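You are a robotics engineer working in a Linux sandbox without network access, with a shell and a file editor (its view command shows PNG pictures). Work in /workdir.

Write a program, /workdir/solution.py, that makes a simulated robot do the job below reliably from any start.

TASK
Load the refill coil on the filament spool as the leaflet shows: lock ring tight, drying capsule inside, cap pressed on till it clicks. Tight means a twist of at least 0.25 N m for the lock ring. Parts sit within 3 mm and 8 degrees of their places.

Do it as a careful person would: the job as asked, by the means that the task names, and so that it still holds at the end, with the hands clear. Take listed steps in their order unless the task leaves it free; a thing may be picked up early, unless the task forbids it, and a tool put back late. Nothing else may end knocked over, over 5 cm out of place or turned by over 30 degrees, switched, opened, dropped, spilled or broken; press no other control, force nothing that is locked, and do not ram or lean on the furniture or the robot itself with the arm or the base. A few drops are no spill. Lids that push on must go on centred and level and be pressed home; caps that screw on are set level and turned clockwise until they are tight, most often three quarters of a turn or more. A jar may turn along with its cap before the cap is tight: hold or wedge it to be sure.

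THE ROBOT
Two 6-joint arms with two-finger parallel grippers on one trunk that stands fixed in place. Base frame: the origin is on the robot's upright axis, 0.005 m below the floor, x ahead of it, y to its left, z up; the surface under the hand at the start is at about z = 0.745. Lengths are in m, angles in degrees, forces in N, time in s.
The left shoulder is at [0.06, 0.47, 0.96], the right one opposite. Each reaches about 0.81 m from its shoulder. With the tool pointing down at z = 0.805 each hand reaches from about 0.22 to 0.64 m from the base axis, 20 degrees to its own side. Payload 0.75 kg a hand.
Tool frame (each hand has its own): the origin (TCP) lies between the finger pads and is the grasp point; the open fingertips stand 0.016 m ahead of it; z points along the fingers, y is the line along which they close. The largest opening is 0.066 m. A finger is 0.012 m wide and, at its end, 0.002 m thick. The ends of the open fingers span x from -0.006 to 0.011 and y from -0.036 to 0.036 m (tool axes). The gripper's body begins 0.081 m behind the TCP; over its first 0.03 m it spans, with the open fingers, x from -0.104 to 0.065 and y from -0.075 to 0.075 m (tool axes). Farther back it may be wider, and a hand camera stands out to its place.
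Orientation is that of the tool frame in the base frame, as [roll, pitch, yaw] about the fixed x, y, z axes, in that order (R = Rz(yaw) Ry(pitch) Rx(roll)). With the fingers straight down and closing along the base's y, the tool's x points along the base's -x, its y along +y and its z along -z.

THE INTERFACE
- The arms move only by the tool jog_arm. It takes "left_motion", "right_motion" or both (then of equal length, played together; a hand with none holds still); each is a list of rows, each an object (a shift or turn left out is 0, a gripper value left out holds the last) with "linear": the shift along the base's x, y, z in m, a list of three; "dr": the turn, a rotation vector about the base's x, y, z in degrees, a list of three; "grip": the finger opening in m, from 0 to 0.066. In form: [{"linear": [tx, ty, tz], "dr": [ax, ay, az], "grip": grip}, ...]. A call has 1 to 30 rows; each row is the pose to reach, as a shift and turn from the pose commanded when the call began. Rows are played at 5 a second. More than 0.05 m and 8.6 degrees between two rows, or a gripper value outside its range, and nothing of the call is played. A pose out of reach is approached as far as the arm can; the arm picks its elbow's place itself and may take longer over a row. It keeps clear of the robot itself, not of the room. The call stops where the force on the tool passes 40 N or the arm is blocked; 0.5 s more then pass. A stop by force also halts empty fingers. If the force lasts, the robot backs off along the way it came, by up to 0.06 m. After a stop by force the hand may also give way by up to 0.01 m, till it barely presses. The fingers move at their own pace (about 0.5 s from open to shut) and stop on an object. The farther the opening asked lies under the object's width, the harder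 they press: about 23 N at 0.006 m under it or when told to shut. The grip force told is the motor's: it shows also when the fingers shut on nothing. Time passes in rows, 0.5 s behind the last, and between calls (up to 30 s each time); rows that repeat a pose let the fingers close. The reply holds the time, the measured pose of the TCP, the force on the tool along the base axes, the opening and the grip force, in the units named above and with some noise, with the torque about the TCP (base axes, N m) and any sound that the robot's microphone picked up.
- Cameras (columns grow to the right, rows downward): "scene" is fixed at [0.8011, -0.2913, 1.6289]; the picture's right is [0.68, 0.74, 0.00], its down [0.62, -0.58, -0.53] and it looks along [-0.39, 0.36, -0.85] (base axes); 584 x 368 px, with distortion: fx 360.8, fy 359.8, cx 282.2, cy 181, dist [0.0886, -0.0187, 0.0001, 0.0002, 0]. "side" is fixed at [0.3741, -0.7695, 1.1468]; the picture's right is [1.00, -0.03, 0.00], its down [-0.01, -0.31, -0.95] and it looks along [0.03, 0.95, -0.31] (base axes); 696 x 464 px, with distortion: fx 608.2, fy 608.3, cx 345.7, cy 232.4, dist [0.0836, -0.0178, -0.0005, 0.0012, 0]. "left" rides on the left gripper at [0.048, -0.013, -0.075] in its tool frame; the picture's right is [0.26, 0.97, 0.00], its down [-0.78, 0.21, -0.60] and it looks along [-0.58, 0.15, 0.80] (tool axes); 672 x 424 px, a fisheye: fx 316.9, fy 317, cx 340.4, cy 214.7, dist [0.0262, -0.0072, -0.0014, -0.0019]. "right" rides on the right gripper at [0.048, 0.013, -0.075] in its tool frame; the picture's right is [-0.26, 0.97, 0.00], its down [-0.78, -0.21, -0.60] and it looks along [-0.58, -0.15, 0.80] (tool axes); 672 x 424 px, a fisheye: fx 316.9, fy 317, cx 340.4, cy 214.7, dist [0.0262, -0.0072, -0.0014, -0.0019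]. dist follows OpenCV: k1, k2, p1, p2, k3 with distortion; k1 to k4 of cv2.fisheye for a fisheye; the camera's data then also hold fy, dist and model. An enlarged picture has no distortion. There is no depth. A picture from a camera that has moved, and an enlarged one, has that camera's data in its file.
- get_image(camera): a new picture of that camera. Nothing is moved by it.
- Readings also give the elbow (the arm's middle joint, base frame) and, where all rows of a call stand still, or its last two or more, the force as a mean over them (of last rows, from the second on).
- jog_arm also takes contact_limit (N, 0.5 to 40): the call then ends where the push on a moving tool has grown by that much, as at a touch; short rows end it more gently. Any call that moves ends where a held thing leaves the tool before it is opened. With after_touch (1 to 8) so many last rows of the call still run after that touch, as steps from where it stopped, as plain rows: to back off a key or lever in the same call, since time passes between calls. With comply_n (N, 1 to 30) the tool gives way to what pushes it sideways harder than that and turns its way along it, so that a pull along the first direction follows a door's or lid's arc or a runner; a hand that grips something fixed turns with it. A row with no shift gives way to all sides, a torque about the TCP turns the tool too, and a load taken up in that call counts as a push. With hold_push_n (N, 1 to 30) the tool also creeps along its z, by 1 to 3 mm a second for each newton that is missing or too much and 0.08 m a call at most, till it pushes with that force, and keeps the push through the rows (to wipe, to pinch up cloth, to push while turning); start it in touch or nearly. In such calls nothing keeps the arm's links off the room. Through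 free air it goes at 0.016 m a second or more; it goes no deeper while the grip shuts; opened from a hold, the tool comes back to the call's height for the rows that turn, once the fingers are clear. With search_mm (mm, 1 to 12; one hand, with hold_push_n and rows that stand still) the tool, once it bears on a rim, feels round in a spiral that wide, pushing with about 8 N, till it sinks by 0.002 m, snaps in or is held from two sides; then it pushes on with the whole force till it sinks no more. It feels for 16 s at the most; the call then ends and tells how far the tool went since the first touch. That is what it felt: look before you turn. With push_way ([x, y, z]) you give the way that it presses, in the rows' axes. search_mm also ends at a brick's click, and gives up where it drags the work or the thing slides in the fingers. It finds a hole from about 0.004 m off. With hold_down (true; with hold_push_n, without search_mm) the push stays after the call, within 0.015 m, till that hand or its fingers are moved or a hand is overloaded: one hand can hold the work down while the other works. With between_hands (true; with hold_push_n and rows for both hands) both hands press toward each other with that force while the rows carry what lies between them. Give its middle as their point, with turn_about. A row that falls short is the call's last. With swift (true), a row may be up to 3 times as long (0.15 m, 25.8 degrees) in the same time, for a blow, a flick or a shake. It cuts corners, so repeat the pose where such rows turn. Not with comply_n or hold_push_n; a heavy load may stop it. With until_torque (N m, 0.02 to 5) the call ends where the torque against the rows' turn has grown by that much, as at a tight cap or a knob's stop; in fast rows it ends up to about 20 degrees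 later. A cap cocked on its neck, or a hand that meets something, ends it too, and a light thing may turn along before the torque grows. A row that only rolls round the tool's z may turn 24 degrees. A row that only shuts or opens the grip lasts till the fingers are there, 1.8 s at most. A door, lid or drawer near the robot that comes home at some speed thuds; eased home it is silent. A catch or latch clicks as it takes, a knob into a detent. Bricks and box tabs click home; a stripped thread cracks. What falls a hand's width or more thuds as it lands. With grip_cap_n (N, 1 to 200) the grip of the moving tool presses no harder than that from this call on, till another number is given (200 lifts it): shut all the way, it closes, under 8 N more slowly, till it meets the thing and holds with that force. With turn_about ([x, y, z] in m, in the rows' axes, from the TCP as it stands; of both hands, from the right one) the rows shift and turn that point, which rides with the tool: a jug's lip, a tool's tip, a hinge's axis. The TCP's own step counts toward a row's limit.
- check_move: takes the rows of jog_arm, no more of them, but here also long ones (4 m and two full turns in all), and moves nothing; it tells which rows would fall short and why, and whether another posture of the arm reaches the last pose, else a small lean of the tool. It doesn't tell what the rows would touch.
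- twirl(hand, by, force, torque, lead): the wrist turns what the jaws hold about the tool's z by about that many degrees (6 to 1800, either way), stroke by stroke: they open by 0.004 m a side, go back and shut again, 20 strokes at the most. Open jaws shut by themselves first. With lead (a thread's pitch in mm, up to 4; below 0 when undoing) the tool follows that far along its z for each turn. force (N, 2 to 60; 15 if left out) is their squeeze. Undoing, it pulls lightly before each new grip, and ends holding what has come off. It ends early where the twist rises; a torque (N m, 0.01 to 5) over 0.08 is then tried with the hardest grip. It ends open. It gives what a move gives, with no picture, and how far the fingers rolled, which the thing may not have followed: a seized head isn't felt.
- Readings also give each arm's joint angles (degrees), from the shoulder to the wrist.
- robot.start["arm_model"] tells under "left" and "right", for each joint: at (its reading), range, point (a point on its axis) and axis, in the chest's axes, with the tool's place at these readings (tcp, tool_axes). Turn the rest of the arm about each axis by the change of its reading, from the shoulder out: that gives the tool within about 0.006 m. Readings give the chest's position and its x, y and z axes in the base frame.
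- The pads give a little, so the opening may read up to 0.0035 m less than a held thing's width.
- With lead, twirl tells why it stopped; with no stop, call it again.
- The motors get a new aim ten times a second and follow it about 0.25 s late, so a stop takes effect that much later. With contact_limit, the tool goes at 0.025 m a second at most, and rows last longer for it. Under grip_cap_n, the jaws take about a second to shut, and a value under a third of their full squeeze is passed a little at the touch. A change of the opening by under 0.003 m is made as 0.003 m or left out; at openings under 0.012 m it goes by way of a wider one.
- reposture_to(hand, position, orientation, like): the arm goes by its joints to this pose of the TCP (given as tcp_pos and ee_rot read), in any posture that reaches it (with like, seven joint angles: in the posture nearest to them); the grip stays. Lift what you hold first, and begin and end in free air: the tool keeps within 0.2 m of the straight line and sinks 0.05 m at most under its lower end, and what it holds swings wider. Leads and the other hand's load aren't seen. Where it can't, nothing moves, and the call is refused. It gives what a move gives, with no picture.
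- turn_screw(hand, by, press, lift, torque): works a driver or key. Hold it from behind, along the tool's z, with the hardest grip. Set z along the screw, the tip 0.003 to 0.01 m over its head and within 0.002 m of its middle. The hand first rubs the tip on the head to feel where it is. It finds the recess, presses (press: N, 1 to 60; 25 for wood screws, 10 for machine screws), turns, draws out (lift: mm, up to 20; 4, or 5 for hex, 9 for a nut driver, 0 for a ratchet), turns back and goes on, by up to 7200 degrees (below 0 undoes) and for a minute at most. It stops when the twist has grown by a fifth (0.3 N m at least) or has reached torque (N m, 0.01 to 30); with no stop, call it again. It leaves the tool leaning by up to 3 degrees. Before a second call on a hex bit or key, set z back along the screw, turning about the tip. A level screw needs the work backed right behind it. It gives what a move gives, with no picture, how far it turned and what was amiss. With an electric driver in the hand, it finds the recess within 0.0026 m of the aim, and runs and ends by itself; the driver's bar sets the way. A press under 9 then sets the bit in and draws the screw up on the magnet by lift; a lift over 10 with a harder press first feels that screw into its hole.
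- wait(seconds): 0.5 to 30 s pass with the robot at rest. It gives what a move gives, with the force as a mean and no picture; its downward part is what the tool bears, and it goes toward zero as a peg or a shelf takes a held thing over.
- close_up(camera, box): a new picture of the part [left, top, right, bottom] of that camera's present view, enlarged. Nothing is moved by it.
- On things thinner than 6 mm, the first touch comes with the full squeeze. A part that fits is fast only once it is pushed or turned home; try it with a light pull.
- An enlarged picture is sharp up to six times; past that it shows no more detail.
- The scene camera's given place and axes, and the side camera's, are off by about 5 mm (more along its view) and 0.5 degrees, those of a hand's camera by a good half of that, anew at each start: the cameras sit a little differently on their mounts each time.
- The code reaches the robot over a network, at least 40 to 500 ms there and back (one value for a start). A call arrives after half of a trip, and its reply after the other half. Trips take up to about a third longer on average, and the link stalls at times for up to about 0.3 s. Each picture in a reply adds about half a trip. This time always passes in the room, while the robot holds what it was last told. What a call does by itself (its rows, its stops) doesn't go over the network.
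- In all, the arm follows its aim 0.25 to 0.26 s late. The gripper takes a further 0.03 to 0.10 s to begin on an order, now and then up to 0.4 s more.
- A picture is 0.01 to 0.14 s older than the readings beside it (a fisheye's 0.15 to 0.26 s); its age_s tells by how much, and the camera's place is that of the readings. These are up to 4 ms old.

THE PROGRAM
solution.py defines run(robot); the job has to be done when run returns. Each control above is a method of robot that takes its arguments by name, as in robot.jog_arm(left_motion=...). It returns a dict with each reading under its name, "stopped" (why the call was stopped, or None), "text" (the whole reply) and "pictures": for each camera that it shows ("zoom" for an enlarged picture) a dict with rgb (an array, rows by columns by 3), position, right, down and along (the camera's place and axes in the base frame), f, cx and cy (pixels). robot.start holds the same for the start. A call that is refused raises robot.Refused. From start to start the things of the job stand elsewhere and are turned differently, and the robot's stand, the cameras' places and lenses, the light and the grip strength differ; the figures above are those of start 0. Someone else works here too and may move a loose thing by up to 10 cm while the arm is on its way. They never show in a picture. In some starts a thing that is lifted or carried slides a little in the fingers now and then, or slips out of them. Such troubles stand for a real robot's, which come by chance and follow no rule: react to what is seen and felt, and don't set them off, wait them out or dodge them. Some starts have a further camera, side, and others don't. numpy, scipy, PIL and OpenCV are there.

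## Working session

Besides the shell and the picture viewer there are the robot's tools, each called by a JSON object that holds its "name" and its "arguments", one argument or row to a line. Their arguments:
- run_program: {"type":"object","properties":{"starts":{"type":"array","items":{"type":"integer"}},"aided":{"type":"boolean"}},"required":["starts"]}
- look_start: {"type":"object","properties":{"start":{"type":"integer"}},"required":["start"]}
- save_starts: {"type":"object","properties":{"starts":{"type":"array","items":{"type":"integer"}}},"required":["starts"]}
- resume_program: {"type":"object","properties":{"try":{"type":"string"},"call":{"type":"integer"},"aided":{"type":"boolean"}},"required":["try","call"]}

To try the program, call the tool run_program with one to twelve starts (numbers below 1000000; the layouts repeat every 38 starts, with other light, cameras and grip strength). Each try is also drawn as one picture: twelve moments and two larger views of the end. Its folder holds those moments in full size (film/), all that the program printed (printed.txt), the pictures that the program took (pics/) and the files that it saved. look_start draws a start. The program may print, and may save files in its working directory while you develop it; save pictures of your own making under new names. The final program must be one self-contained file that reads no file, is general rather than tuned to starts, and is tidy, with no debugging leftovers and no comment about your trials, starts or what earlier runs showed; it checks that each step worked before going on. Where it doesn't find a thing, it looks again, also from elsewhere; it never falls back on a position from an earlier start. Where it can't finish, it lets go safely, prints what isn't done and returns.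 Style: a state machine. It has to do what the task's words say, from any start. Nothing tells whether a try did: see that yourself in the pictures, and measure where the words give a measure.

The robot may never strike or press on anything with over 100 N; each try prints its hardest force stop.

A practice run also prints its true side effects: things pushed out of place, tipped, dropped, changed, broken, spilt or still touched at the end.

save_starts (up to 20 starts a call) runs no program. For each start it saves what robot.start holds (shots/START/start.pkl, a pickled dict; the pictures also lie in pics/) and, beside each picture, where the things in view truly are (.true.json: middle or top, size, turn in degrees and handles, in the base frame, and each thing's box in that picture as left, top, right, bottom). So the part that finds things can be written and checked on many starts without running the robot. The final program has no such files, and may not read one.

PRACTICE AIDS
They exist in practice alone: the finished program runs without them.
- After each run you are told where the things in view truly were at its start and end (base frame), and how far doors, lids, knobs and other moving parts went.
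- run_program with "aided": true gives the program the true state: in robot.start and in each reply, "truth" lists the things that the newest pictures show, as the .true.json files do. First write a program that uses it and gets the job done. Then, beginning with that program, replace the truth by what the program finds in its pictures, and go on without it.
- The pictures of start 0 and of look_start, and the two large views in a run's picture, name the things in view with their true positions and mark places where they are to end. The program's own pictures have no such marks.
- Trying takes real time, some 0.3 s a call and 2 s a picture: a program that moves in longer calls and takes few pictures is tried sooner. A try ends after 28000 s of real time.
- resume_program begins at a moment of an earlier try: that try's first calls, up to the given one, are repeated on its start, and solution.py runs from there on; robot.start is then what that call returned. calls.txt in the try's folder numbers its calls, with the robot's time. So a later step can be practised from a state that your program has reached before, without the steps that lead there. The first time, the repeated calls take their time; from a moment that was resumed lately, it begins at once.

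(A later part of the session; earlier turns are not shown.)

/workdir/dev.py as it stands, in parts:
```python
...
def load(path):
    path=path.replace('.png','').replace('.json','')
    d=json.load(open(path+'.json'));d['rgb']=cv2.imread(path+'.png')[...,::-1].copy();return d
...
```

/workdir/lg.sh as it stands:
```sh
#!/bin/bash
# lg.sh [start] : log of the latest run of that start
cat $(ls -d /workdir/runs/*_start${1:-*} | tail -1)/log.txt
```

```bash
cd /workdir && ./lg.sh 130 | awk '$1>=74 && $1<=215' | grep -v search | cut -c1-200 | sed 's/ sup / /; s/ err / e/' | head -150
```

```text
 76   f044 stack 0.83 n 785 col 0.98 e0.05 p [-0.16  0.24 -0.01] lean [ 0.01 -0.1 ] T [0.536, -0.102, 0.789] 0 -92.0
 76   stem support 0.848 196
 77   f045 stem 0.80 n 412 col 0.99 e0.14 p [-0.14  0.11 -0.22] lean [-0.   -0.06] T [0.536, -0.102, 0.789] 0 -92.0
 78   f046 stack 0.81 n 937 col 0.88 e0.06 p [ 0.11 -0.16 -0.01] lean [ 0.07 -0.28] T [0.536, -0.102, 0.789] 0 -92.0
 78   stem support 0.898 263
 79   f047 stack 0.37 n 327 col 1.00 e0.14 p [0.11 0.22 0.  ] lean [ 0.19 -0.32] T [0.536, -0.102, 0.789] 0 -92.0
 79 ## approach
 81 ## grip
 83   f049 refill coil 0.89 n 479 col 0.39 e0.07 p [-0.41 -0.08 -0.53] lean [0.14 0.14] T [0.527, 0.152, 0.767] 0 165.0
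 85   f050 refill coil 0.91 n 372 col 0.43 e0.12 p [ 0.63 -0.08 -0.33] lean [0.18 0.18] T [0.527, 0.152, 0.767] 0 165.0
 87    width 40.9 off [-0.53  0.73 -0.89]
 87 ## draw_in
 87 ## lift
 89   f051 refill coil 0.87 n 302 col 0.37 e0.12 p [-5.04  1.13  2.15] lean [4.18 3.19] T [0.525, 0.154, 0.866] 5 164.0
 90   f052 refill coil 0.88 n 307 col 0.38 e0.12 p [-0.01  0.01 -0.  ] lean [4.18 3.19] T [0.525, 0.154, 0.866] 5 164.0
 90 ## carry
 92   f053 refill coil 0.93 n 321 col 0.37 e0.12 p [0.4  0.24 0.36] lean [ 0.26 -0.31] T [0.534, -0.099, 0.868] 1 -157.0
 93   f054 stack 0.15 n 149 col 0.71 e0.14 p [ 2.95 -9.94  0.  ] lean [ 0.02 -0.57] T [0.538, -0.151, 0.789] 0 -93.0
 94   f055 stack 0.10 n 63 col 0.72 e0.34 p [-2.41  5.3   0.  ] lean [-0.3   0.18] T [0.538, -0.151, 0.789] 0 -93.0
 96   f056 stack 0.47 n 465 col 0.81 e0.29 p [-4.21 -3.07  6.47] lean [ 0.03 -0.51] T [0.538, -0.151, 0.789] 0 -93.0
 97   f057 stack 0.74 n 743 col 0.89 e0.34 p [ 2.55  0.59 -0.37] lean [ 0.06 -0.3 ] T [0.538, -0.151, 0.789] 0 -93.0
 97   stem support 0.671 155
 98   f058 stack 0.77 n 866 col 0.88 e0.06 p [-0.2  -0.31 -0.  ] lean [ 0.06 -0.27] T [0.538, -0.151, 0.789] 0 -93.0
 98   stem support 0.734 213
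 98 ## carry
 98 #### SETBACK the refill coil cannot be set down as it is held
 98 ## recover
 98 ## lift
101   f059 refill coil 0.91 n 298 col 0.42 e0.11 p [ 2.2  -3.55 -2.03] lean [ 28.97 -24.  ] T [0.402, -0.001, 0.91] 41 -152.0
102   f060 refill coil 0.91 n 296 col 0.42 e0.11 p [ 0.01  0.   -0.1 ] lean [ 28.95 -24.  ] T [0.402, -0.001, 0.91] 41 -152.0
102 ## carry
102 #### SETBACK the refill coil cannot be set down as it is held
102 ## recover
102 ## put_back
103 ## set_down
104    !! 181.4 left stopped in row 8 (left hand): the held thing left the tool; the commanded pose is now the measured one ['stopped in row 8 (left hand): the held thing left the tool; the commanded 
104 #### SETBACK the left arm stopped: stopped in row 8 (left hand): the held thing left the tool; the commanded pose is now the measured one
104 ## recover
107 ## locate
110   f061 stack 0.80 n 918 col 0.90 e0.06 p [-0.06 -0.2  -0.01] lean [ 0.07 -0.27] T [0.538, -0.151, 0.789] 0 -93.0
110   stem support 0.904 264
125 ## plan
125 == refill coil left cost 3.352 tilt 23.27 [-44.44  37.73  91.94  21.18  31.35   5.67] from [514.33 150.14 745.42] [0.   0.01 1.  ] STOPOVER [357.13 104.65 747.42] [0. 0. 1.]
125 ## sight
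128   f074 stack 0.81 n 844 col 0.96 e0.05 p [-0.17  0.85 -0.02] lean [ 0.09 -0.25] T [0.538, -0.151, 0.789] 0 -93.0
128   stem support 0.83 210
129   f075 stem 0.74 n 390 col 0.99 e0.17 p [ 0.39  0.05 -0.81] lean [-0.03 -0.04] T [0.538, -0.151, 0.789] 0 -93.0
130   f076 stack 0.79 n 903 col 0.90 e0.06 p [-0.29 -0.38 -0.01] lean [ 0.08 -0.25] T [0.538, -0.151, 0.789] 0 -93.0
130   stem support 0.884 258
131   f077 stack 0.24 n 216 col 1.00 e0.15 p [-0.13  0.4   0.  ] lean [-0.18 -0.39] T [0.538, -0.151, 0.789] 0 -93.0
131 ## approach
133 ## grip
135   f079 refill coil 0.90 n 532 col 0.46 e0.07 p [ 0.49  0.19 -0.27] lean [-0.13 -0.16] T [0.525, 0.153, 0.767] 0 -178.0
137   f080 refill coil 0.92 n 370 col 0.54 e0.10 p [-0.21 -0.17 -0.33] lean [-0.11 -0.21] T [0.525, 0.153, 0.767] 0 -178.0
139    width 39.8 off [ 0.77 -0.47  0.89]
139 ## draw_in
139 ## lift
141   f081 refill coil 0.94 n 324 col 0.56 e0.10 p [4.2  0.49 3.09] lean [-3.5  -2.46] T [0.527, 0.153, 0.865] 4 -180.0
142   f082 refill coil 0.94 n 326 col 0.57 e0.10 p [-0.    0.01  0.01] lean [-3.49 -2.47] T [0.527, 0.153, 0.865] 4 -180.0
142 ## carry
144   f083 refill coil 0.92 n 314 col 0.59 e0.10 p [0.33 0.33 0.09] lean [ 0.33 -0.03] T [0.367, 0.103, 0.87] 1 170.0
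144 ## set_down
145    h 20 miss [1.18 0.66 1.13] F [ 0.76 -0.75 -2.35] w 38.1
146    h 16 miss [-0.14  2.72 -0.4 ] F [-1.5   2.38 -2.45] w 38.1
147    h 12 miss [ 0.21  1.72 -0.72] F [-0.84  1.48 -2.33] w 38.1
148    h 8 miss [ 0.44  1.09 -0.47] F [-0.8   1.61 -2.67] w 38.1
149    h 3 miss [-1.28  0.68 -0.09] F [ 0.62 -0.88 -2.25] w 38.1
150    h -2 miss [-0.6   0.05  1.69] F [-2.54  3.19  3.62] w 37.8
153 ## locate
155   f084 stack 0.81 n 923 col 0.90 e0.06 p [ 0.03 -0.02 -0.01] lean [ 0.07 -0.24] T [0.539, -0.151, 0.789] 0 -93.0
155   stem support 0.904 264
169 ## plan
169 == refill coil right cost 0.868 tilt 30.464 [ 68.54  47.77  74.15  -9.75  28.59 -21.33] from [355.45 100.51 745.92] [-0.    0.01  1.  ]
169 ## sight
171   f096 stack 0.83 n 774 col 0.99 e0.05 p [ 0.3  -0.1   0.01] lean [-0.05 -0.06] T [0.539, -0.151, 0.789] 0 -93.0
171   stem support 0.924 206
172   f097 stem 0.82 n 436 col 1.00 e0.13 p [ 0.3  -0.18  0.94] lean [-0.1  -0.06] T [0.539, -0.151, 0.789] 0 -93.0
173   f098 stack 0.79 n 819 col 0.96 e0.10 p [ 0.86 -0.73  0.01] lean [0.02 0.41] T [0.539, -0.151, 0.789] 0 -93.0
173   stem support 0.924 268
174   f099 stack 0.82 n 733 col 0.99 e0.08 p [-0.38  0.58  0.  ] lean [ 0.14 -0.31] T [0.539, -0.151, 0.789] 0 -93.0
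174   stem support 0.885 162
174 ## approach
176 ## grip
178   f101 refill coil 0.88 n 514 col 0.46 e0.07 p [0.46 0.48 0.58] lean [-0.02  0.4 ] T [0.366, 0.103, 0.767] 0 169.0
180   f102 refill coil 0.94 n 389 col 0.54 e0.09 p [ 0.01 -0.09  0.03] lean [0.05 0.35] T [0.366, 0.103, 0.767] 0 169.0
182    width 38.9 off [0.76 0.57 0.42]
182 ## draw_in
182 ## lift
184   f103 refill coil 0.91 n 332 col 0.57 e0.11 p [4.26 0.71 3.26] lean [-3.68  1.14] T [0.366, 0.1, 0.864] 4 170.0
185   f104 refill coil 0.91 n 332 col 0.57 e0.11 p [-0.   -0.01  0.02] lean [-3.69  1.14] T [0.366, 0.1, 0.864] 4 170.0
185 ## carry
187   f105 refill coil 0.88 n 323 col 0.54 e0.11 p [ 0.41 -0.05  0.  ] lean [0.61 0.1 ] T [0.541, -0.151, 0.864] 1 130.0
188   f106 stack 0.78 n 672 col 0.93 e0.10 p [ 0.3  -0.24  0.01] lean [-0.04  0.51] T [0.539, -0.151, 0.789] 0 -93.0
188   stem support 0.914 117
188 ## insert
189    h 94 miss [-0.89  0.09 -6.9 ] F [ 4.27  4.19 -5.8 ] w 37.8
190    h 90 miss [-0.77 -2.77 -1.87] F [-1.37 -1.24 -4.58] w 37.8
191    h 86 miss [-2.35 -1.71 -3.64] F [-2.47 -1.81 -2.62] w 37.8
192    h 16 miss [ 0.09 -1.98 -2.16] F [-0.26  0.08 -2.51] w 36.4
193    h 9 miss [-1.61 -0.71 -2.33] F [-2.44 -1.91 -1.41] w 36.4
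194    h 4 miss [-1.95 -1.56 -3.16] F [-3.13 -2.84 -1.03] w 36.4
195    h -1 miss [0.48 0.76 1.65] F [-4.47 -3.11 11.5 ] w 36.4
196   f107 refill coil 0.93 n 305 col 0.57 e0.11 p [ 1.13 -1.77  2.58] lean [-2.43  2.2 ] T [0.538, -0.15, 0.775] 3 130.0
197    rocked -1.184 [0.34 0.32 1.49]
198    h -6 miss [2.65 1.22 4.72] F [-4.66 -3.89  5.14] w 36.1
199   f108 refill coil 0.94 n 302 col 0.57 e0.11 p [ 0.06 -0.83  0.61] lean [0.03 0.23] T [0.54, -0.149, 0.771] 0 130.0
199 ## release
202 ## inspect
203   f109 refill coil 0.95 n 434 col 0.54 e0.09 p [-0.77  0.69  0.31] lean [0.02 0.04] T [0.54, -0.149, 0.771] 0 130.0
204   f110 stem 0.73 n 319 col 0.89 e0.17 p [ 1.07  0.56 -0.2 ] lean [-0.09  0.04] T [0.54, -0.15, 0.789] 0 -93.0
204    OFF refill coil [ 1.01  0.46 -0.35] 0.046
204 ## next_part
204 ## plan
204 == spool flange right cost 0.063 tilt 15.0 [ 20.29  32.03 102.63   0.29  30.34   0.5 ] from [ 503.56 -305.28  745.7 ] [ 0.   -0.01  1.  ]
204 ## sight
206   f111 stack 0.78 n 684 col 0.71 e0.04 p [0.9  0.94 0.  ] lean [ 0.06 -0.04] T [0.54, -0.15, 0.789] 0 -93.0
207   f112 stem 0.70 n 375 col 0.90 e0.15 p [0.22 0.35 0.32] lean [-0.13 -0.05] T [0.54, -0.15, 0.789] 0 -93.0
208   f113 stack 0.86 n 759 col 0.67 e0.11 p [ 0.77 -0.5   0.01] lean [-0.24  0.57] T [0.54, -0.15, 0.789] 0 -93.0
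209   f114 stack 0.85 n 708 col 0.74 e0.08 p [0.56 0.33 0.  ] lean [ 0.33 -0.63] T [0.54, -0.15, 0.789] 0 -93.0
209 ## approach
211 ## grip
213   f116 spool flange 0.70 n 515 col 0.93 e0.07 p [ 0.32 -0.31 -0.5 ] lean [-0.05 -0.1 ] T [0.514, -0.308, 0.759] 0 -169.0
215   f117 spool flange 0.71 n 437 col 0.93 e0.10 p [ 0.4  -0.13 -0.51] lean [ 0.18 -0.1 ] T [0.514, -0.308, 0.759] 0 -169.0
```

```bash
cd /workdir && python3 - <<'E'
import pickle,glob,numpy as np
np.set_printoptions(precision=1,suppress=True,linewidth=200)
L=pickle.load(open(sorted(glob.glob('runs/*_start130'))[-1]+'/log.pkl','rb'))
for side,aim,read,off,r,c in L:
    if 86<=c<=108: print(c,side,np.degrees(aim),np.degrees(read-aim),r[side+'_tcp_pos'],r[side+'_force'],r[side+'_grip_width'],r[side+'_finger_force'],r['time'],[ (t['centre'],t['tilt']) for t in r.get('truth') or [] if t['name']=='refill coil'], [l for l in r['text'].split('\n') if 'heard' in l])
E
sed -n 75,280p src/e_plan.py
```

```text
86 left [-16.5  50.3  76.1 -62.3  46.6  82.5] [-0.   0.4  0.4  0.6  0.  -0.1] [0.576, 0.1836, 0.7845] [-1.0, 0.5, 2.1] 0.0479 0.0 146.2 [([0.527, 0.152, 0.767], 0)] []
87 left [-16.5  50.3  76.1 -62.3  46.6  82.5] [ 0.   0.4  0.4  0.1 -0.   0.7] [0.5769, 0.1833, 0.7856] [-5.0, 1.5, 6.6] 0.0409 32.8 147.9 [([0.525, 0.154, 0.768], 0)] []
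88 left [-16.5  36.9  76.  -55.7  52.   70.3] [-0.1  2.9  0.6  0.5 -0.3  1.4] [0.5773, 0.1822, 0.8838] [3.5, -1.4, -6.8] 0.0389 32.5 150.9 [([0.525, 0.153, 0.866], 5)] []
91 left [-49.   53.7  44.4  13.3  33.1 -36.5] [ 0.2  0.9  1.6 -0.5  0.2  1.4] [0.5512, -0.055, 0.8949] [-5.3, 6.7, -4.3] 0.0389 32.9 157.9 [([0.534, -0.099, 0.868], 1)] []
99 left [-48.8  52.6  25.   12.7  33.  -35.9] [ 0.2  0.7  2.4 -0.1 -0.1  1.1] [0.5768, -0.0807, 1.063] [-5.4, 7.2, -5.8] 0.037 32.4 167.1 [([0.563, -0.134, 1.045], 25)] []
100 left [-49.   53.8  25.1  -0.8  96.4 -21.8] [ 0.2  1.7 -0.3  0.3  0.8 -0. ] [0.4446, 0.0285, 0.9325] [-5.5, 6.3, -5.4] 0.037 32.3 171.8 [([0.402, -0.001, 0.91], 41)] []
103 left [-21.1  27.5  88.8 -45.   32.3  56. ] [0.  2.6 0.3 0.5 0.3 0.9] [0.5674, 0.1938, 0.8934] [6.5, -2.6, -5.7] 0.037 32.7 178.3 [([0.527, 0.153, 0.866], 0)] []
104 left [-21.1  38.3  90.9 -59.1  25.8  72.9] [ 0.  -4.5 -0.3  8.4  3.3 -9.3] [0.5684, 0.1942, 0.858] [-1.7, 0.2, -0.9] 0.0 25.0 181.4 [([0.525, 0.153, 0.767], 0)] []
105 left [-21.   32.5  90.1 -50.7  29.1  63.6] [-0.   1.   0.4 -0.4 -0.   0.1] [0.5696, 0.1934, 0.861] [-0.7, -0.6, -3.3] 0.0 25.3 183.1 [([0.525, 0.153, 0.767], 0)] []
106 left [-21.   32.5  90.1 -50.7  29.1  63.6] [ 0.   1.1  0.3 -0.4  0.   0.2] [0.5696, 0.1934, 0.861] [-0.1, -0.6, -2.8] 0.0476 0.1 184.9 [([0.525, 0.153, 0.767], 0)] []
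107 left [-21.   28.6  88.3 -46.3  31.9  58.1] [-0.   1.7 -0.2 -0.2  0.1  0.1] [0.5747, 0.1901, 0.9018] [0.5, -0.3, -2.6] 0.0476 0.0 186.9 [([0.525, 0.153, 0.767], 0)] []
    return [
        part("refill coil", COIL, GREEN, 32, 38, 29, 16, 7, 4.2, weight=3, grip_offset=51.5 * MM,
             reversible=True),
        part("spool flange", FLANGE, DARK, 11, 50, 21.5, 77, 39.5, 36.3, weight=0.6),
        part("lock ring", RING, BLUE, 10, 53, 9.5, 77, 72, 60.7, reversible=True,
             fastening="thread"),
        part("drying capsule", CAPSULE, ORANGE, 12, 18, 61, 84, 45, 30, has_holder=True),
        part("stem cap", CAP, YELLOW, 16, 36, 15, 100, 81, 76.4, fastening="click")]


def spun(pose, grasp, angles=SPINS):
    """The tool poses for a grasp of a part, all round the part's axis."""
    return pose @ Pose(np.zeros(np.shape(angles) + (3,)), spin(UP, angles)) @ grasp


# Points on the gripper's rail, its camera, the block on its back and the wrist, in the tool frame.
GRIPPER_BODY = MM * np.vstack([
    grid((-28, 0, 28), range(-75, 76, 15), (-74, -111)),
    grid((55,), (-24, -12, 0, 12, 24), (-69,)),
    grid((65,), (-24, -12, 0, 12, 24), (-83,)),
    grid((-70, -125), (-25, 25), (-90, -150)),
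    grid((-45, 40), (-40, 0, 40), (-150, -200))])


def hand_points(opening):
    shares = np.linspace(0, 1, 4)[:, None, None]
    fingers = [(piece[:4] * shares + piece[4:] * (1 - shares)).reshape(-1, 3)
               for piece in Fingers(opening).pieces()]
    return np.vstack([GRIPPER_BODY, *fingers])


@dataclass
class Obstacle:
    """A cylinder to keep clear of."""
    pose: Pose
    radius: float
    height: float

    def distance(self, points):
        local = self.pose.local(points)
        aside = norm(local[..., :2]) - self.radius
        beyond = np.abs(local[..., 2] - self.height / 2) - self.height / 2
        return np.hypot(np.maximum(aside, 0), np.maximum(beyond, 0))


@dataclass
class Transfer:
    """How an arm takes a part, and where it sets it down if that is not on the spool."""
    cost: float
    arm: Arm
    grasp: Pose
    pick: Pose
    stopover: Pose
    origin: Pose = None     # where the part lay when it was gripped


class Planner:
    """Chooses the hand, the grasp and the places to look from."""
    STAND = np.array([0.17, 0.865])     # front and top of the robot's own table, with a margin
    REGRASP_COST = 1.5

    def __init__(self, bench):
        self.bench = bench
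        self.shunned = []               # tool poses at which a grasp has failed

    @staticmethod
    def strain(arm, tools):
        """The cost of each of these tool poses for the arm's joints."""
        q = arm.chain.joints(tools)
        room = arm.chain.room(q)
        cost = (ramp(room, 15 * DEG, 0) ** 2 + 4 * ramp(room, 0, -3.5 * DEG)
                + 0.08 * (q[..., 3] ** 2 + q[..., 5] ** 2))
        return np.where(room > -3.5 * DEG, cost, np.inf)

    def crowding(self, tools, part):
        """The cost of each of these tool poses for coming near to anything but the part."""
        points = tools.apply(hand_points(part.opening))
        floor = min(self.bench.level, part.pose.apply(part.shape.hull())[:, 2].min())
        gaps = [points[:, :len(GRIPPER_BODY), 2] - self.bench.level,
                norm(np.maximum(points[..., ::2] - self.STAND, 0))]
        gaps += [obstacle.distance(points) for obstacle in self.bench.obstacles(part)]
        gap = np.hstack(gaps).min(1)
        cost = ramp(gap, 25 * MM, 0) ** 2 + 3 * ramp(gap, 8 * MM, 0)
        cost += np.maximum(floor - points[..., 2].min(1), 0) / (3 * MM)
        cost += ramp(self.bench.holder.distance(points).min(1), 20 * MM, 0)
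        for tool in self.shunned:
            cost += np.exp(-(norm(tools.apply(0.1 * np.eye(3)) - tool.apply(0.1 * np.eye(3))).max(1)
                             / 0.04) ** 2)
        return np.where(gap > 1 * MM, cost, np.inf)

    def heaviness(self, arm, part, place):
        """The costs of a part's weight, for taking it up at a place and for bringing it there."""
        burden = arm.burden(part.weight, place)
        lift = ramp(burden, 0.94, 1)
        if burden > 1 and not self.bench.on_stem(part):
            drawn_in = place + arm.way_in(part.weight, place)
            lift = 2.5 if self.bench.room(part, drawn_in) > 0 else np.inf
        return lift, 1.5 * ramp(burden, 1, 1.13)

    def best_spins(self, arm, part, pose, grasps, sweep=0):
        """For each grasp of a part at this pose: the best tool pose round its axis, and its cost.

        The hand is to have room for turning by sweep to either side.
        """
        tools = Pose.batch([spun(squared(pose), grasp) for grasp in grasps])
        lift = UP * (self.bench.carry_level + part.grip_height - pose.at(part.grip_height)[2])
        strain = self.strain(arm, tools).reshape(len(grasps), -1)
        strain = ndimage.maximum_filter1d(strain, 1 + 2 * round(sweep / SPINS[1]), mode="wrap")
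        cost = strain.ravel() + self.strain(arm, tools.shifted(lift))
        open_to = np.isfinite(cost)
        if open_to.any():
            cost[open_to] += self.crowding(tools[open_to], part)
        best = cost.reshape(strain.shape).argmin(1) + len(SPINS) * np.arange(len(grasps))
        return cost[best], tools[best]

    def stopovers(self, part):
        """Poses on the board where a part can be set down and gripped anew, with their costs."""
        bench = self.bench
        step, nearest = (0.07, -0.14) if part.small else (0.02, -0.175)
        places = bench.board.apply(grid(np.arange(nearest, 0.01, step),
                                        np.arange(-0.24, 0.26, step), [0]))
        room = bench.room(part, places)
        costs = (0.5 * ramp(room, 35 * MM, 10 * MM)
                 + 2 * ramp(bench.holder.distance(places) - part.size, 25 * MM, -5 * MM))
        shared = np.max([norm((places - arm.chain.shoulder) * FLAT) for arm in bench.arms], axis=0)
        usable = (room > 10 * MM) & (shared < 0.74)
        stances = [(90 * DEG, heading) for heading in SPINS[::4]] if part.small else []
        if part.shape.height < 2 * part.shape.radius:
            stances.append((0, 0))
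        return [(resting(part.shape, place, *stance), self.REGRASP_COST + cost)
                for place, cost in zip(places[usable], costs[usable]) for stance in stances]

    def first_leg(self, part, stopovers):
        """The first move on the cheapest way to the spool, which may lead over the stopovers."""
        choices = part.grasp_choices()
        tilts, _, heights = choices.T
        grasps, holds = [[part.grasp(*choice, wall_lean) for choice in choices]
                         for wall_lean in (WALL_LEAN, WALL_LEAN_HELD)]
        sweep = 30 * DEG * (part.fastening == "thread")
        stations = [(part.pose, grasps), *[(pose, holds) for pose, _ in stopovers],
                    (self.bench.on_spool(part.seat), holds, sweep)]
        found = [[self.best_spins(arm, part, *station) for arm in self.bench.arms]
                 for station in stations]
        costs = np.array([[cost for cost, _ in station] for station in found])
        costs[-1][:, heights < part.grip_height] = np.inf
        legs = costs[:, None] + costs + np.minimum(2 * (tilts - 25 * DEG) ** 2, 1.5)
        legs += 0.5 * (tilts < 14 * DEG)
        lifts, drops = np.moveaxis([[self.heaviness(arm, part, pose.p) for arm in self.bench.arms]
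                                    for pose, *_ in stations], 2, 0)
        legs += (lifts[:, None] + drops)[..., None]
        rest = np.r_[np.full(len(stations) - 1, np.inf), 0]
        for _ in range(2):
            rest[1:-1] = [cost for _, cost in stopovers] + (legs.min((2, 3)) + rest).min(1)[1:-1]
        total = legs[0] + rest[:, None, None]
        station, hand, choice = np.unravel_index(total.argmin(), total.shape)
        return Transfer(total.min(), self.bench.arms[hand], grasps[choice],
                        found[0][hand][1][choice], stations[station][0] if rest[station] else None)

    def transfer(self, part):
        move = self.first_leg(part, [])
        if move.cost > self.REGRASP_COST + 0.7 and not self.bench.on_stem(part):
            move = self.first_leg(part, self.stopovers(part))
        if not np.isfinite(move.cost):
            raise Setback(f"neither hand can get at the {part.name}")
        return move

    def placing(self, arm, part, held, pose):
        """The best tool pose for bringing a part to a pose as it is held, if there is one."""
        cost, tools = self.best_spins(arm, part, pose, [held.inverse()])
        return tools[0] if np.isfinite(cost[0]) else None

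    def sweep(self, arm, tool, way):
        """How far a hand can go round the stem that way (1: anticlockwise) from this tool pose."""
        angles = way * np.arange(0, 121, 2) * DEG
        tools = tool.turned(spin(UP, angles), self.bench.spool.p)
        ahead = unit((self.bench.spool.p - arm.chain.shoulder) * FLAT)
        heading = unit(tools.axis * FLAT)
        within = way * np.cross(ahead, heading)[:, 2] < np.sin(50 * DEG)
        within &= arm.chain.room(arm.chain.joints(tools)) > 2 * DEG * ramp(way * angles, 0, 0.2)
        return angles[max(np.cumprod(within[3:]).sum() + 2, 0)]

    def poke(self, arm, place):
        """The steepest easy tool pose that has the fingertips on a place."""
        away = place - arm.chain.shoulder
        tilts = np.arange(10, 61, 5) * DEG
        R = spin(UP, np.arctan2(away[1], away[0])) @ spin(Y, np.pi - tilts)
        tools = Pose(place - R @ FINGERTIP, R)
        return tools[(self.strain(arm, tools) + tilts ** 2).argmin()]

    def viewpoint(self, arm, target, back, up, tilt, yaw=0):
        """A tool pose for looking at a place on the board, as near to the given one as may be."""
        away = target - arm.chain.shoulder
        tilts, yaws, backs = grid(np.arange(0, 51, 5) * DEG, np.arange(-70, 71, 10) * DEG,
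                                  back + np.arange(0, 0.31, 0.02)).T
        heading = spin(UP, np.arctan2(away[1], away[0]) + yaws)
        tools = Pose(target + UP * up - backs[:, None] * heading[..., 0],
                     heading @ spin(Y, np.pi - tilts))
        cost = (self.strain(arm, tools) + 3 * (tilts - tilt) ** 2 + 3 * (yaws - yaw) ** 2
                + 8 * (backs - back))
        if not np.isfinite(cost.min()):
            raise Setback(f"the {arm.side} hand cannot get to where it should look from")
        return tools[cost.argmin()]
```

```bash
cd /workdir && for d in runs/0{1,2,3}*_start*; do [ -f $d/log.txt ] && awk -v d=$d '/ == /{p=$3" "$4} / ## /{s=$3} /SETBACK.*left the tool/{print d,$1,p,s,$11,$12}' $d/log.txt; done; ls -d runs/0{1,2,3}*_start* | wc -l
```

```text
runs/021_start24 147 spool flange lift 6 (right
runs/025_start59 169 spool flange carry 13 (right
runs/025_start64 182 spool flange carry 11 (left
runs/026_start87 84 refill coil carry 10 (left
runs/026_start94 196 spool flange lift 6 (right
runs/026_start94 225 spool flange lift 8 (right
runs/028_start98 160 spool flange carry 9 (right
runs/029_start119 122 spool flange lift 6 (left
runs/029_start120 96 refill coil lift 5 (left
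runs/029_start125 90 refill coil lift 7 (left
runs/030_start130 104 refill coil set_down 8 (left
runs/030_start131 174 spool flange lift 11 (right
112
```

{"name": "run_program", "arguments": {
  "starts": [138,139,140,141,168,169,170,176,160,163,153,155],
  "aided": true
}}

```text
start 138: the program ran to its end; ended at 910 s after 600 calls; force stops 0; side effects: none; picture: runs/031_start138/film.png
truly, at the start (base frame, m): refill coil middle [0.541, 0.082, 0.776], turned -152.0 degrees; spool flange middle [0.561, -0.356, 0.768], turned -96.0 degrees; drying capsule middle [0.485, -0.116, 0.79], turned -102.0 degrees; lock ring middle [0.443, -0.207, 0.763], turned 20.0 degrees; stem cap middle [0.398, -0.289, 0.769], turned -129.0 degrees; work board middle [0.536, -0.157, 0.759], turned -96.0 degrees; spool half middle [0.581, -0.162, 0.798], turned -96.0 degrees
truly, at the end (base frame, m): refill coil middle [0.577, -0.168, 0.78], turned 164.0 degrees; spool flange middle [0.577, -0.167, 0.805], turned -103.0 degrees; drying capsule middle [0.578, -0.167, 0.82], turned -102.0 degrees; lock ring middle [0.577, -0.168, 0.824], turned 7.0 degrees; stem cap middle [0.577, -0.168, 0.847], turned -149.0 degrees; spool half middle [0.577, -0.168, 0.798], turned -103.0 degrees; work board middle [0.537, -0.157, 0.759], turned -96.0 degrees
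grip: the spool flange is not where it was
The lock ring took a twist of 0.65 N m.
The spool is loaded.

start 139: the program ran to its end; ended at 1065 s after 564 calls; force stops 0; side effects: none; picture: runs/031_start139/film.png
truly, at the start (base frame, m): refill coil middle [0.429, 0.282, 0.771], turned 179.0 degrees; spool flange middle [0.463, -0.144, 0.762], turned 86.0 degrees; drying capsule middle [0.384, 0.135, 0.784], turned -86.0 degrees; lock ring middle [0.394, 0.075, 0.757], turned 12.0 degrees; stem cap middle [0.326, -0.064, 0.764], turned 104.0 degrees; work board middle [0.477, 0.062, 0.753], turned -86.0 degrees; spool half middle [0.522, 0.065, 0.793], turned -86.0 degrees
truly, at the end (base frame, m): refill coil middle [0.515, 0.064, 0.775], turned 157.0 degrees; spool flange middle [0.515, 0.064, 0.799], turned 67.0 degrees; drying capsule middle [0.515, 0.063, 0.814], turned -79.0 degrees; lock ring middle [0.515, 0.064, 0.818], turned 22.0 degrees; stem cap middle [0.515, 0.064, 0.841], turned 128.0 degrees
grip: the spool flange is not where it was
The lock ring took a twist of 0.53 N m.
The spool is loaded.

start 140: the program ran to its end; ended at 924 s after 564 calls; force stops 0; side effects: none; picture: runs/031_start140/film.png
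truly, at the start (base frame, m): refill coil middle [0.463, 0.39, 0.768], turned 104.0 degrees; spool flange middle [0.471, -0.075, 0.759], turned -8.0 degrees; drying capsule middle [0.352, 0.191, 0.781], turned -56.0 degrees; lock ring middle [0.35, 0.097, 0.754], turned -87.0 degrees; stem cap middle [0.338, -0.058, 0.761], turned 83.0 degrees; work board middle [0.445, 0.112, 0.75], turned -87.0 degrees; spool half middle [0.49, 0.114, 0.789], turned -87.0 degrees; spool leaflet middle [0.77, 0.184, 0.872], turned -74.0 degrees
truly, at the end (base frame, m): refill coil middle [0.48, 0.12, 0.772], turned 69.0 degrees; spool flange middle [0.48, 0.12, 0.796], turned -23.0 degrees; drying capsule middle [0.48, 0.12, 0.811], turned -56.0 degrees; lock ring middle [0.479, 0.12, 0.815], turned -89.0 degrees; stem cap middle [0.479, 0.12, 0.838], turned 99.0 degrees; spool half middle [0.479, 0.12, 0.789], turned -93.0 degrees; work board middle [0.445, 0.111, 0.75], turned -87.0 degrees
grip: the spool flange is not where it was
The lock ring took a twist of 0.63 N m.
The spool is loaded.

start 141: the program ran to its end; ended at 872 s after 546 calls; force stops 0; side effects: none; picture: runs/031_start141/film.png
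truly, at the start (base frame, m): refill coil middle [0.482, 0.3, 0.764], turned 52.0 degrees; spool flange middle [0.478, -0.175, 0.755], turned -7.0 degrees; drying capsule middle [0.425, 0.152, 0.777], turned 1.0 degrees; lock ring middle [0.39, -0.01, 0.75], turned 45.0 degrees; stem cap middle [0.345, -0.086, 0.757], turned 132.0 degrees; work board middle [0.483, 0.029, 0.746], turned -92.0 degrees; spool half middle [0.528, 0.027, 0.785], turned -92.0 degrees
truly, at the end (base frame, m): refill coil middle [0.525, 0.028, 0.768], turned 10.0 degrees; spool flange middle [0.524, 0.028, 0.792], turned 41.0 degrees; drying capsule middle [0.525, 0.027, 0.807], turned 5.0 degrees; lock ring middle [0.524, 0.028, 0.811], turned 32.0 degrees; stem cap middle [0.524, 0.028, 0.834], turned 151.0 degrees
The lock ring took a twist of 0.52 N m.
The spool is loaded.

start 168: the program ran to its end; ended at 971 s after 630 calls; force stops 0; side effects: none; picture: runs/031_start168/film.png
truly, at the start (base frame, m): refill coil middle [0.527, 0.152, 0.778], turned 165.0 degrees; spool flange middle [0.514, -0.308, 0.769], turned -169.0 degrees; drying capsule middle [0.426, -0.086, 0.791], turned -68.0 degrees; lock ring middle [0.404, -0.142, 0.764], turned 6.0 degrees; stem cap middle [0.305, -0.217, 0.768], turned 11.0 degrees; work board middle [0.491, -0.1, 0.76], turned -92.0 degrees; spool half middle [0.536, -0.102, 0.8], turned -92.0 degrees
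truly, at the end (base frame, m): refill coil middle [0.534, -0.156, 0.782], turned 156.0 degrees; spool flange middle [0.534, -0.156, 0.806], turned -147.0 degrees; drying capsule middle [0.534, -0.156, 0.821], turned -77.0 degrees; lock ring middle [0.535, -0.156, 0.825], turned 11.0 degrees; stem cap middle [0.535, -0.156, 0.848], turned -89.0 degrees; spool half middle [0.535, -0.156, 0.8], turned -95.0 degrees; work board middle [0.492, -0.1, 0.76], turned -92.0 degrees
carry: the refill coil cannot be set down as it is held
carry: the refill coil cannot be set down as it is held
The lock ring took a twist of 0.54 N m.
The spool is loaded.

start 169: the program ran to its end; ended at 1001 s after 576 calls; force stops 0; side effects: none; picture: runs/031_start169/film.png
truly, at the start (base frame, m): refill coil middle [0.552, 0.086, 0.761], turned 117.0 degrees; spool flange middle [0.588, -0.355, 0.752], turned -59.0 degrees; drying capsule middle [0.456, -0.088, 0.774], turned 53.0 degrees; lock ring middle [0.429, -0.182, 0.747], turned -155.0 degrees; stem cap middle [0.339, -0.21, 0.751], turned -2.0 degrees; work board middle [0.527, -0.147, 0.743], turned -96.0 degrees; spool half middle [0.572, -0.152, 0.782], turned -96.0 degrees
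truly, at the end (base frame, m): refill coil middle [0.564, -0.153, 0.765], turned 105.0 degrees; spool flange middle [0.564, -0.153, 0.789], turned -39.0 degrees; drying capsule middle [0.565, -0.153, 0.804], turned 44.0 degrees; lock ring middle [0.564, -0.153, 0.808], turned -172.0 degrees; stem cap middle [0.564, -0.153, 0.831], turned -112.0 degrees; spool half middle [0.564, -0.153, 0.782], turned -98.0 degrees; work board middle [0.528, -0.146, 0.743], turned -96.0 degrees
The lock ring took a twist of 0.54 N m.
The spool is loaded.

start 170: the program ran to its end; ended at 1042 s after 588 calls; force stops 0; side effects: none; picture: runs/031_start170/film.png
truly, at the start (base frame, m): refill coil middle [0.548, 0.069, 0.763], turned -22.0 degrees; spool flange middle [0.525, -0.351, 0.754], turned -121.0 degrees; drying capsule middle [0.401, -0.058, 0.776], turned -7.0 degrees; lock ring middle [0.369, -0.128, 0.749], turned -94.0 degrees; stem cap middle [0.322, -0.211, 0.756], turned -22.0 degrees; work board middle [0.464, -0.125, 0.745], turned -94.0 degrees; spool half middle [0.509, -0.128, 0.785], turned -94.0 degrees
truly, at the end (base frame, m): refill coil middle [0.505, -0.135, 0.767], turned -60.0 degrees; spool flange middle [0.506, -0.135, 0.791], turned -108.0 degrees; drying capsule middle [0.506, -0.134, 0.806], turned -14.0 degrees; lock ring middle [0.506, -0.134, 0.81], turned -114.0 degrees; stem cap middle [0.506, -0.134, 0.833], turned 7.0 degrees; spool half middle [0.506, -0.134, 0.785], turned -103.0 degrees; work board middle [0.465, -0.124, 0.745], turned -94.0 degrees
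The lock ring took a twist of 0.49 N m.
The spool is loaded.

start 176: the program ran to its end; ended at 999 s after 622 calls; force stops 0; side effects: none; picture: runs/031_start176/film.png
truly, at the start (base frame, m): refill coil middle [0.541, 0.082, 0.771], turned -152.0 degrees; spool flange middle [0.561, -0.356, 0.763], turned -96.0 degrees; drying capsule middle [0.485, -0.116, 0.785], turned -102.0 degrees; lock ring middle [0.443, -0.207, 0.758], turned 20.0 degrees; stem cap middle [0.398, -0.289, 0.764], turned -129.0 degrees; work board middle [0.536, -0.157, 0.754], turned -96.0 degrees; spool half middle [0.581, -0.162, 0.793], turned -96.0 degrees
truly, at the end (base frame, m): refill coil middle [0.569, -0.178, 0.775], turned 165.0 degrees; spool flange middle [0.569, -0.179, 0.8], turned -96.0 degrees; drying capsule middle [0.57, -0.178, 0.815], turned -93.0 degrees; lock ring middle [0.569, -0.179, 0.819], turned -9.0 degrees; stem cap middle [0.569, -0.179, 0.842], turned -99.0 degrees; spool half middle [0.569, -0.179, 0.793], turned -110.0 degrees; work board middle [0.536, -0.157, 0.754], turned -96.0 degrees
lift: the right arm stopped: stopped in row 10 (right hand): the arm was blocked; the commanded pose is now the measured one
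The lock ring took a twist of 0.48 N m.
inspect: the drying capsule is not seated
The spool is loaded.

start 160: the program ran to its end; ended at 950 s after 594 calls; force stops 0; side effects: none; picture: runs/031_start160/film.png
truly, at the start (base frame, m): refill coil middle [0.629, 0.2, 0.759], turned 179.0 degrees; spool flange middle [0.587, -0.239, 0.751], turned -119.0 degrees; drying capsule middle [0.476, 0.114, 0.773], turned -96.0 degrees; lock ring middle [0.475, 0.042, 0.746], turned 66.0 degrees; stem cap middle [0.452, 0.177, 0.752], turned 115.0 degrees; work board middle [0.554, -0.004, 0.742], turned -96.0 degrees; spool half middle [0.599, -0.009, 0.781], turned -96.0 degrees
truly, at the end (base frame, m): refill coil middle [0.586, -0.033, 0.763], turned 170.0 degrees; spool flange middle [0.586, -0.033, 0.788], turned -169.0 degrees; drying capsule middle [0.586, -0.034, 0.803], turned -96.0 degrees; lock ring middle [0.586, -0.034, 0.807], turned 53.0 degrees; stem cap middle [0.586, -0.034, 0.83], turned 178.0 degrees
The lock ring took a twist of 0.49 N m.
The spool is loaded.

start 163: the program ran to its end; ended at 1205 s after 664 calls; force stops 0; side effects: none; picture: runs/031_start163/film.png
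truly, at the start (base frame, m): refill coil middle [0.591, 0.153, 0.766], turned 43.0 degrees; spool flange middle [0.607, -0.262, 0.758], turned 80.0 degrees; drying capsule middle [0.439, 0.051, 0.78], turned -85.0 degrees; lock ring middle [0.444, -0.069, 0.753], turned -85.0 degrees; stem cap middle [0.372, -0.236, 0.756], turned -103.0 degrees; work board middle [0.538, -0.051, 0.749], turned -85.0 degrees; spool half middle [0.582, -0.048, 0.788], turned -85.0 degrees
truly, at the end (base frame, m): refill coil middle [0.579, -0.079, 0.77], turned 46.0 degrees; spool flange middle [0.579, -0.08, 0.795], turned 108.0 degrees; drying capsule middle [0.579, -0.079, 0.81], turned -100.0 degrees; lock ring middle [0.579, -0.08, 0.814], turned -83.0 degrees; stem cap middle [0.579, -0.08, 0.836], turned 157.0 degrees
carry: the refill coil cannot be set down as it is held
carry: the refill coil cannot be set down as it is held
The lock ring took a twist of 0.50 N m.
The spool is loaded.

start 153: the program ran to its end; ended at 1095 s after 646 calls; force stops 0; side effects: none; picture: runs/031_start153/film.png
truly, at the start (base frame, m): refill coil middle [0.533, 0.284, 0.775], turned -119.0 degrees; spool flange middle [0.634, -0.142, 0.766], turned 116.0 degrees; drying capsule middle [0.467, 0.133, 0.788], turned 36.0 degrees; lock ring middle [0.451, 0.062, 0.761], turned -87.0 degrees; stem cap middle [0.38, 0.048, 0.768], turned -6.0 degrees; work board middle [0.545, 0.077, 0.757], turned -87.0 degrees; spool half middle [0.59, 0.08, 0.797], turned -87.0 degrees
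truly, at the end (base frame, m): refill coil middle [0.585, 0.086, 0.779], turned -121.0 degrees; spool flange middle [0.585, 0.086, 0.803], turned 157.0 degrees; drying capsule middle [0.586, 0.085, 0.818], turned 36.0 degrees; lock ring middle [0.585, 0.085, 0.822], turned -145.0 degrees; stem cap middle [0.585, 0.085, 0.845], turned -6.0 degrees
lift: the left arm stopped: stopped in row 11 (left hand): the held thing left the tool; the commanded pose is now the measured one
carry: the left arm stopped: stopped in row 12 (left hand): the held thing left the tool; the commanded pose is now the measured one
The lock ring took a twist of 0.48 N m.
The spool is loaded.

start 155: the program ran to its end; ended at 957 s after 578 calls; force stops 0; side effects: none; picture: runs/031_start155/film.png
truly, at the start (base frame, m): refill coil middle [0.562, 0.298, 0.768], turned -121.0 degrees; spool flange middle [0.583, -0.166, 0.76], turned -75.0 degrees; drying capsule middle [0.438, -0.019, 0.782], turned 53.0 degrees; lock ring middle [0.434, 0.047, 0.755], turned -94.0 degrees; stem cap middle [0.391, 0.186, 0.761], turned -51.0 degrees; work board middle [0.529, 0.05, 0.751], turned -94.0 degrees; spool half middle [0.574, 0.047, 0.79], turned -94.0 degrees
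truly, at the end (base frame, m): refill coil middle [0.572, 0.046, 0.772], turned -163.0 degrees; spool flange middle [0.572, 0.046, 0.797], turned -27.0 degrees; drying capsule middle [0.573, 0.046, 0.812], turned 62.0 degrees; lock ring middle [0.572, 0.046, 0.816], turned -112.0 degrees; stem cap middle [0.572, 0.046, 0.839], turned 10.0 degrees
The lock ring took a twist of 0.47 N m.
grip: the stem cap is not where it was
The spool is loaded.
```

```bash
cd /workdir && ./lg.sh 176 | grep -v search | grep -B14 -A22 "SETBACK the right arm" | cut -c1-170| sed 's/ sup / /; s/ err / e/'; ./lg.sh 176 | grep -B12 -A1 "SETBACK the drying" | cut -c1-170; cat > t_spool.sh <<'E'
#!/bin/bash
# path of the spool's true place by state
./lg.sh $1 | awk '/ ## /{s=$3} / == /{p=$4} /f[0-9]+ (stem|stack) /{i=index($0," T ["); t=substr($0,i+3); if(t!=last){printf "%s %s %s %s; ",$1,p,s,t; last=t}}'; echo
E
chmod +x t_spool.sh; ./t_spool.sh 160
```

```text
127   stem support 0.91 202
128   f071 stem 0.80 n 429 col 1.00 e0.13 p [-0.13  0.29  0.03] lean [-0.07 -0.07] T [0.581, -0.162, 0.793] 0 -96.0
129   f072 stack 0.77 n 869 col 0.94 e0.10 p [-0.03 -0.2   0.01] lean [0.36 0.62] T [0.581, -0.162, 0.793] 0 -96.0
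129   stem support 0.886 264
130   f073 stack 0.82 n 736 col 1.00 e0.08 p [ 0.24 -0.19  0.  ] lean [-0.3  -0.16] T [0.581, -0.162, 0.793] 0 -96.0
130   stem support 0.917 176
130 ## approach
132 ## grip
134   f075 refill coil 0.89 n 503 col 0.36 e0.07 p [-0.04  0.36 -0.23] lean [ 0.   -0.22] T [0.433, 0.06, 0.771] 0 -152.0
136   f076 refill coil 0.88 n 369 col 0.43 e0.08 p [0.13 0.1  0.08] lean [ 0.   -0.31] T [0.433, 0.06, 0.771] 0 -152.0
139    width 39.4 off [ 0.43 -0.73  0.59]
139 ## draw_in
139 ## lift
140    !! 204.0 right stopped in row 10 (right hand): the arm was blocked; the commanded pose is now the measured one ['stopped in row 10 (right hand): the arm was blocke
140 #### SETBACK the right arm stopped: stopped in row 10 (right hand): the arm was blocked; the commanded pose is now the measured one
140 ## recover
140 ## lift
142   f077 refill coil 0.92 n 325 col 0.39 e0.10 p [-2.95  2.49  4.44] lean [ 8.71 -0.9 ] T [0.426, 0.054, 0.882] 9 -152.0
143   f078 refill coil 0.92 n 323 col 0.39 e0.10 p [0.   0.   0.01] lean [ 8.71 -0.91] T [0.426, 0.054, 0.882] 9 -152.0
143 ## carry
146   f079 refill coil 0.88 n 315 col 0.38 e0.11 p [ 0.09 -0.4   0.02] lean [0.42 0.3 ] T [0.579, -0.163, 0.871] 0 178.0
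147   f080 stack 0.75 n 745 col 0.89 e0.10 p [ 0.07 -0.45  0.01] lean [0.34 0.6 ] T [0.581, -0.162, 0.793] 0 -96.0
147   stem support 0.727 125
147 ## insert
148    h 94 miss [-2.39 -1.15 -0.61] F [ 0.76  0.75 -2.36] w 36.8
149    h 90 miss [-0.51  0.07  0.93] F [-0.42  0.15 -2.61] w 36.8
150    h 86 miss [-0.59 -0.29  0.07] F [-0.89 -0.19 -2.95] w 36.8
151    h 16 miss [-0.42 -0.3   1.64] F [ 1.01  0.28 -2.86] w 36.8
152    h 12 miss [-1.5  -0.81 -0.92] F [-1.25 -0.23 -2.17] w 36.8
153    h 7 miss [-0.91 -0.03  0.07] F [-1.01 -0.15 -1.69] w 36.5
154    h 2 miss [-0.39 -0.05  0.95] F [-0.14  0.31 -2.23] w 36.5
155    h -3 miss [-0.32  0.45  2.42] F [ 0.07  0.06 -1.89] w 36.5
156    h -8 miss [1.3  1.1  6.61] F [-3.01 -1.36  3.43] w 36.5
157   f081 refill coil 0.83 n 245 col 0.45 e0.13 p [-0.12  0.23  0.31] lean [ 0.06 -0.37] T [0.582, -0.162, 0.776] 0 179.0
157 ## release
160 ## inspect
161   f082 refill coil 0.93 n 404 col 0.49 e0.09 p [-0.72 -0.77 -0.09] lean [ 0.03 -0.04] T [0.581, -0.162, 0.775] 0 179.0
534    h 24 miss [-0.88 -0.54 -0.11] F [-1.35 -0.97  1.63] w 16.3
535    h 19 miss [0.03 0.15 0.69] F [0.6  0.33 1.45] w 16.3
536    h 14 miss [0.8  0.08 0.39] F [-0.39 -0.32  1.6 ] w 16.3
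537    h 9 miss [ 0.04  0.03 -0.  ] F [-1.36 -0.61  0.56] w 16.3
538    h 4 miss [-0.09  0.25  0.81] F [-0.17 -0.48  1.03] w 16.3
539    h -1 miss [0.8  0.72 1.21] F [ 0.16 -0.29 10.  ] w 16.3
540   f169 drying capsule sup 0.71 n 60 col 0.91 err 0.96 p [ 3.27  1.89 -1.17] lean [-2.04 -1.41] T [0.569, -0.179, 0.817] 1 -93.0
540 ## release
543 ## inspect
544   f170 drying capsule sup 0.50 n 142 col 0.81 err 0.27 p [ 3.03 -0.06 -1.16] lean [-4.47 -1.12] T [0.57, -0.179, 0.815] 0 -93.0
545   f171 stem sup 0.76 n 266 col 0.99 err 0.18 p [ 0.09  0.1  -0.02] lean [-0.05 -0.02] T [0.569, -0.179, 0.793] 0 -110.0
545    OFF drying capsule [ 7.09  2.47 -2.46] 4.613
545 #### SETBACK the drying capsule is not seated
545 ## recover
7  survey [0.599, -0.009, 0.781] 0 -96.0; 108 coil inspect [0.598, -0.009, 0.781] 0 -96.0; 150 flange inspect [0.597, -0.01, 0.781] 0 -96.0; 202 ring regrip [0.595, -0.012, 0.781] 0 -97.0; 221 ring regrip [0.595, -0.014, 0.781] 0 -98.0; 240 ring regrip [0.595, -0.016, 0.781] 0 -99.0; 258 ring regrip [0.595, -0.017, 0.781] 0 -99.0; 276 ring regrip [0.593, -0.019, 0.781] 0 -100.0; 295 ring regrip [0.594, -0.02, 0.781] 0 -101.0; 313 ring regrip [0.593, -0.022, 0.781] 0 -102.0; 332 ring regrip [0.592, -0.023, 0.781] 0 -103.0; 352 ring regrip [0.592, -0.024, 0.781] 0 -103.0; 371 ring regrip [0.591, -0.025, 0.781] 0 -104.0; 390 ring regrip [0.59, -0.026, 0.781] 0 -105.0; 409 ring regrip [0.59, -0.028, 0.781] 0 -106.0; 429 ring regrip [0.589, -0.028, 0.781] 0 -106.0; 449 ring regrip [0.589, -0.03, 0.781] 0 -107.0; 469 ring regrip [0.588, -0.031, 0.781] 0 -108.0; 489 ring regrip [0.588, -0.032, 0.781] 0 -109.0; 504 ring inspect [0.586, -0.034, 0.781] 0 -113.0; 556 cap grip [0.452, 0.178, 0.752] 0 115.0; 562 cap lift [0.452, 0.179, 0.869] 1 114.0; 564 cap carry [0.584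, -0.032, 0.868] 0 175.0; 565 cap carry [0.586, -0.034, 0.781] 0 -113.0; 577 cap insert [0.586, -0.034, 0.831] 1 176.0; 581 cap press [0.586, -0.034, 0.831] 0 178.0; 582 cap press [0.586, -0.034, 0.781] 0 -113.0; 591 cap inspect [0.586, -0.034, 0.83] 0 178.0; 592 cap inspect [0.586, -0.034, 0.781] 0 -113.0; 
```

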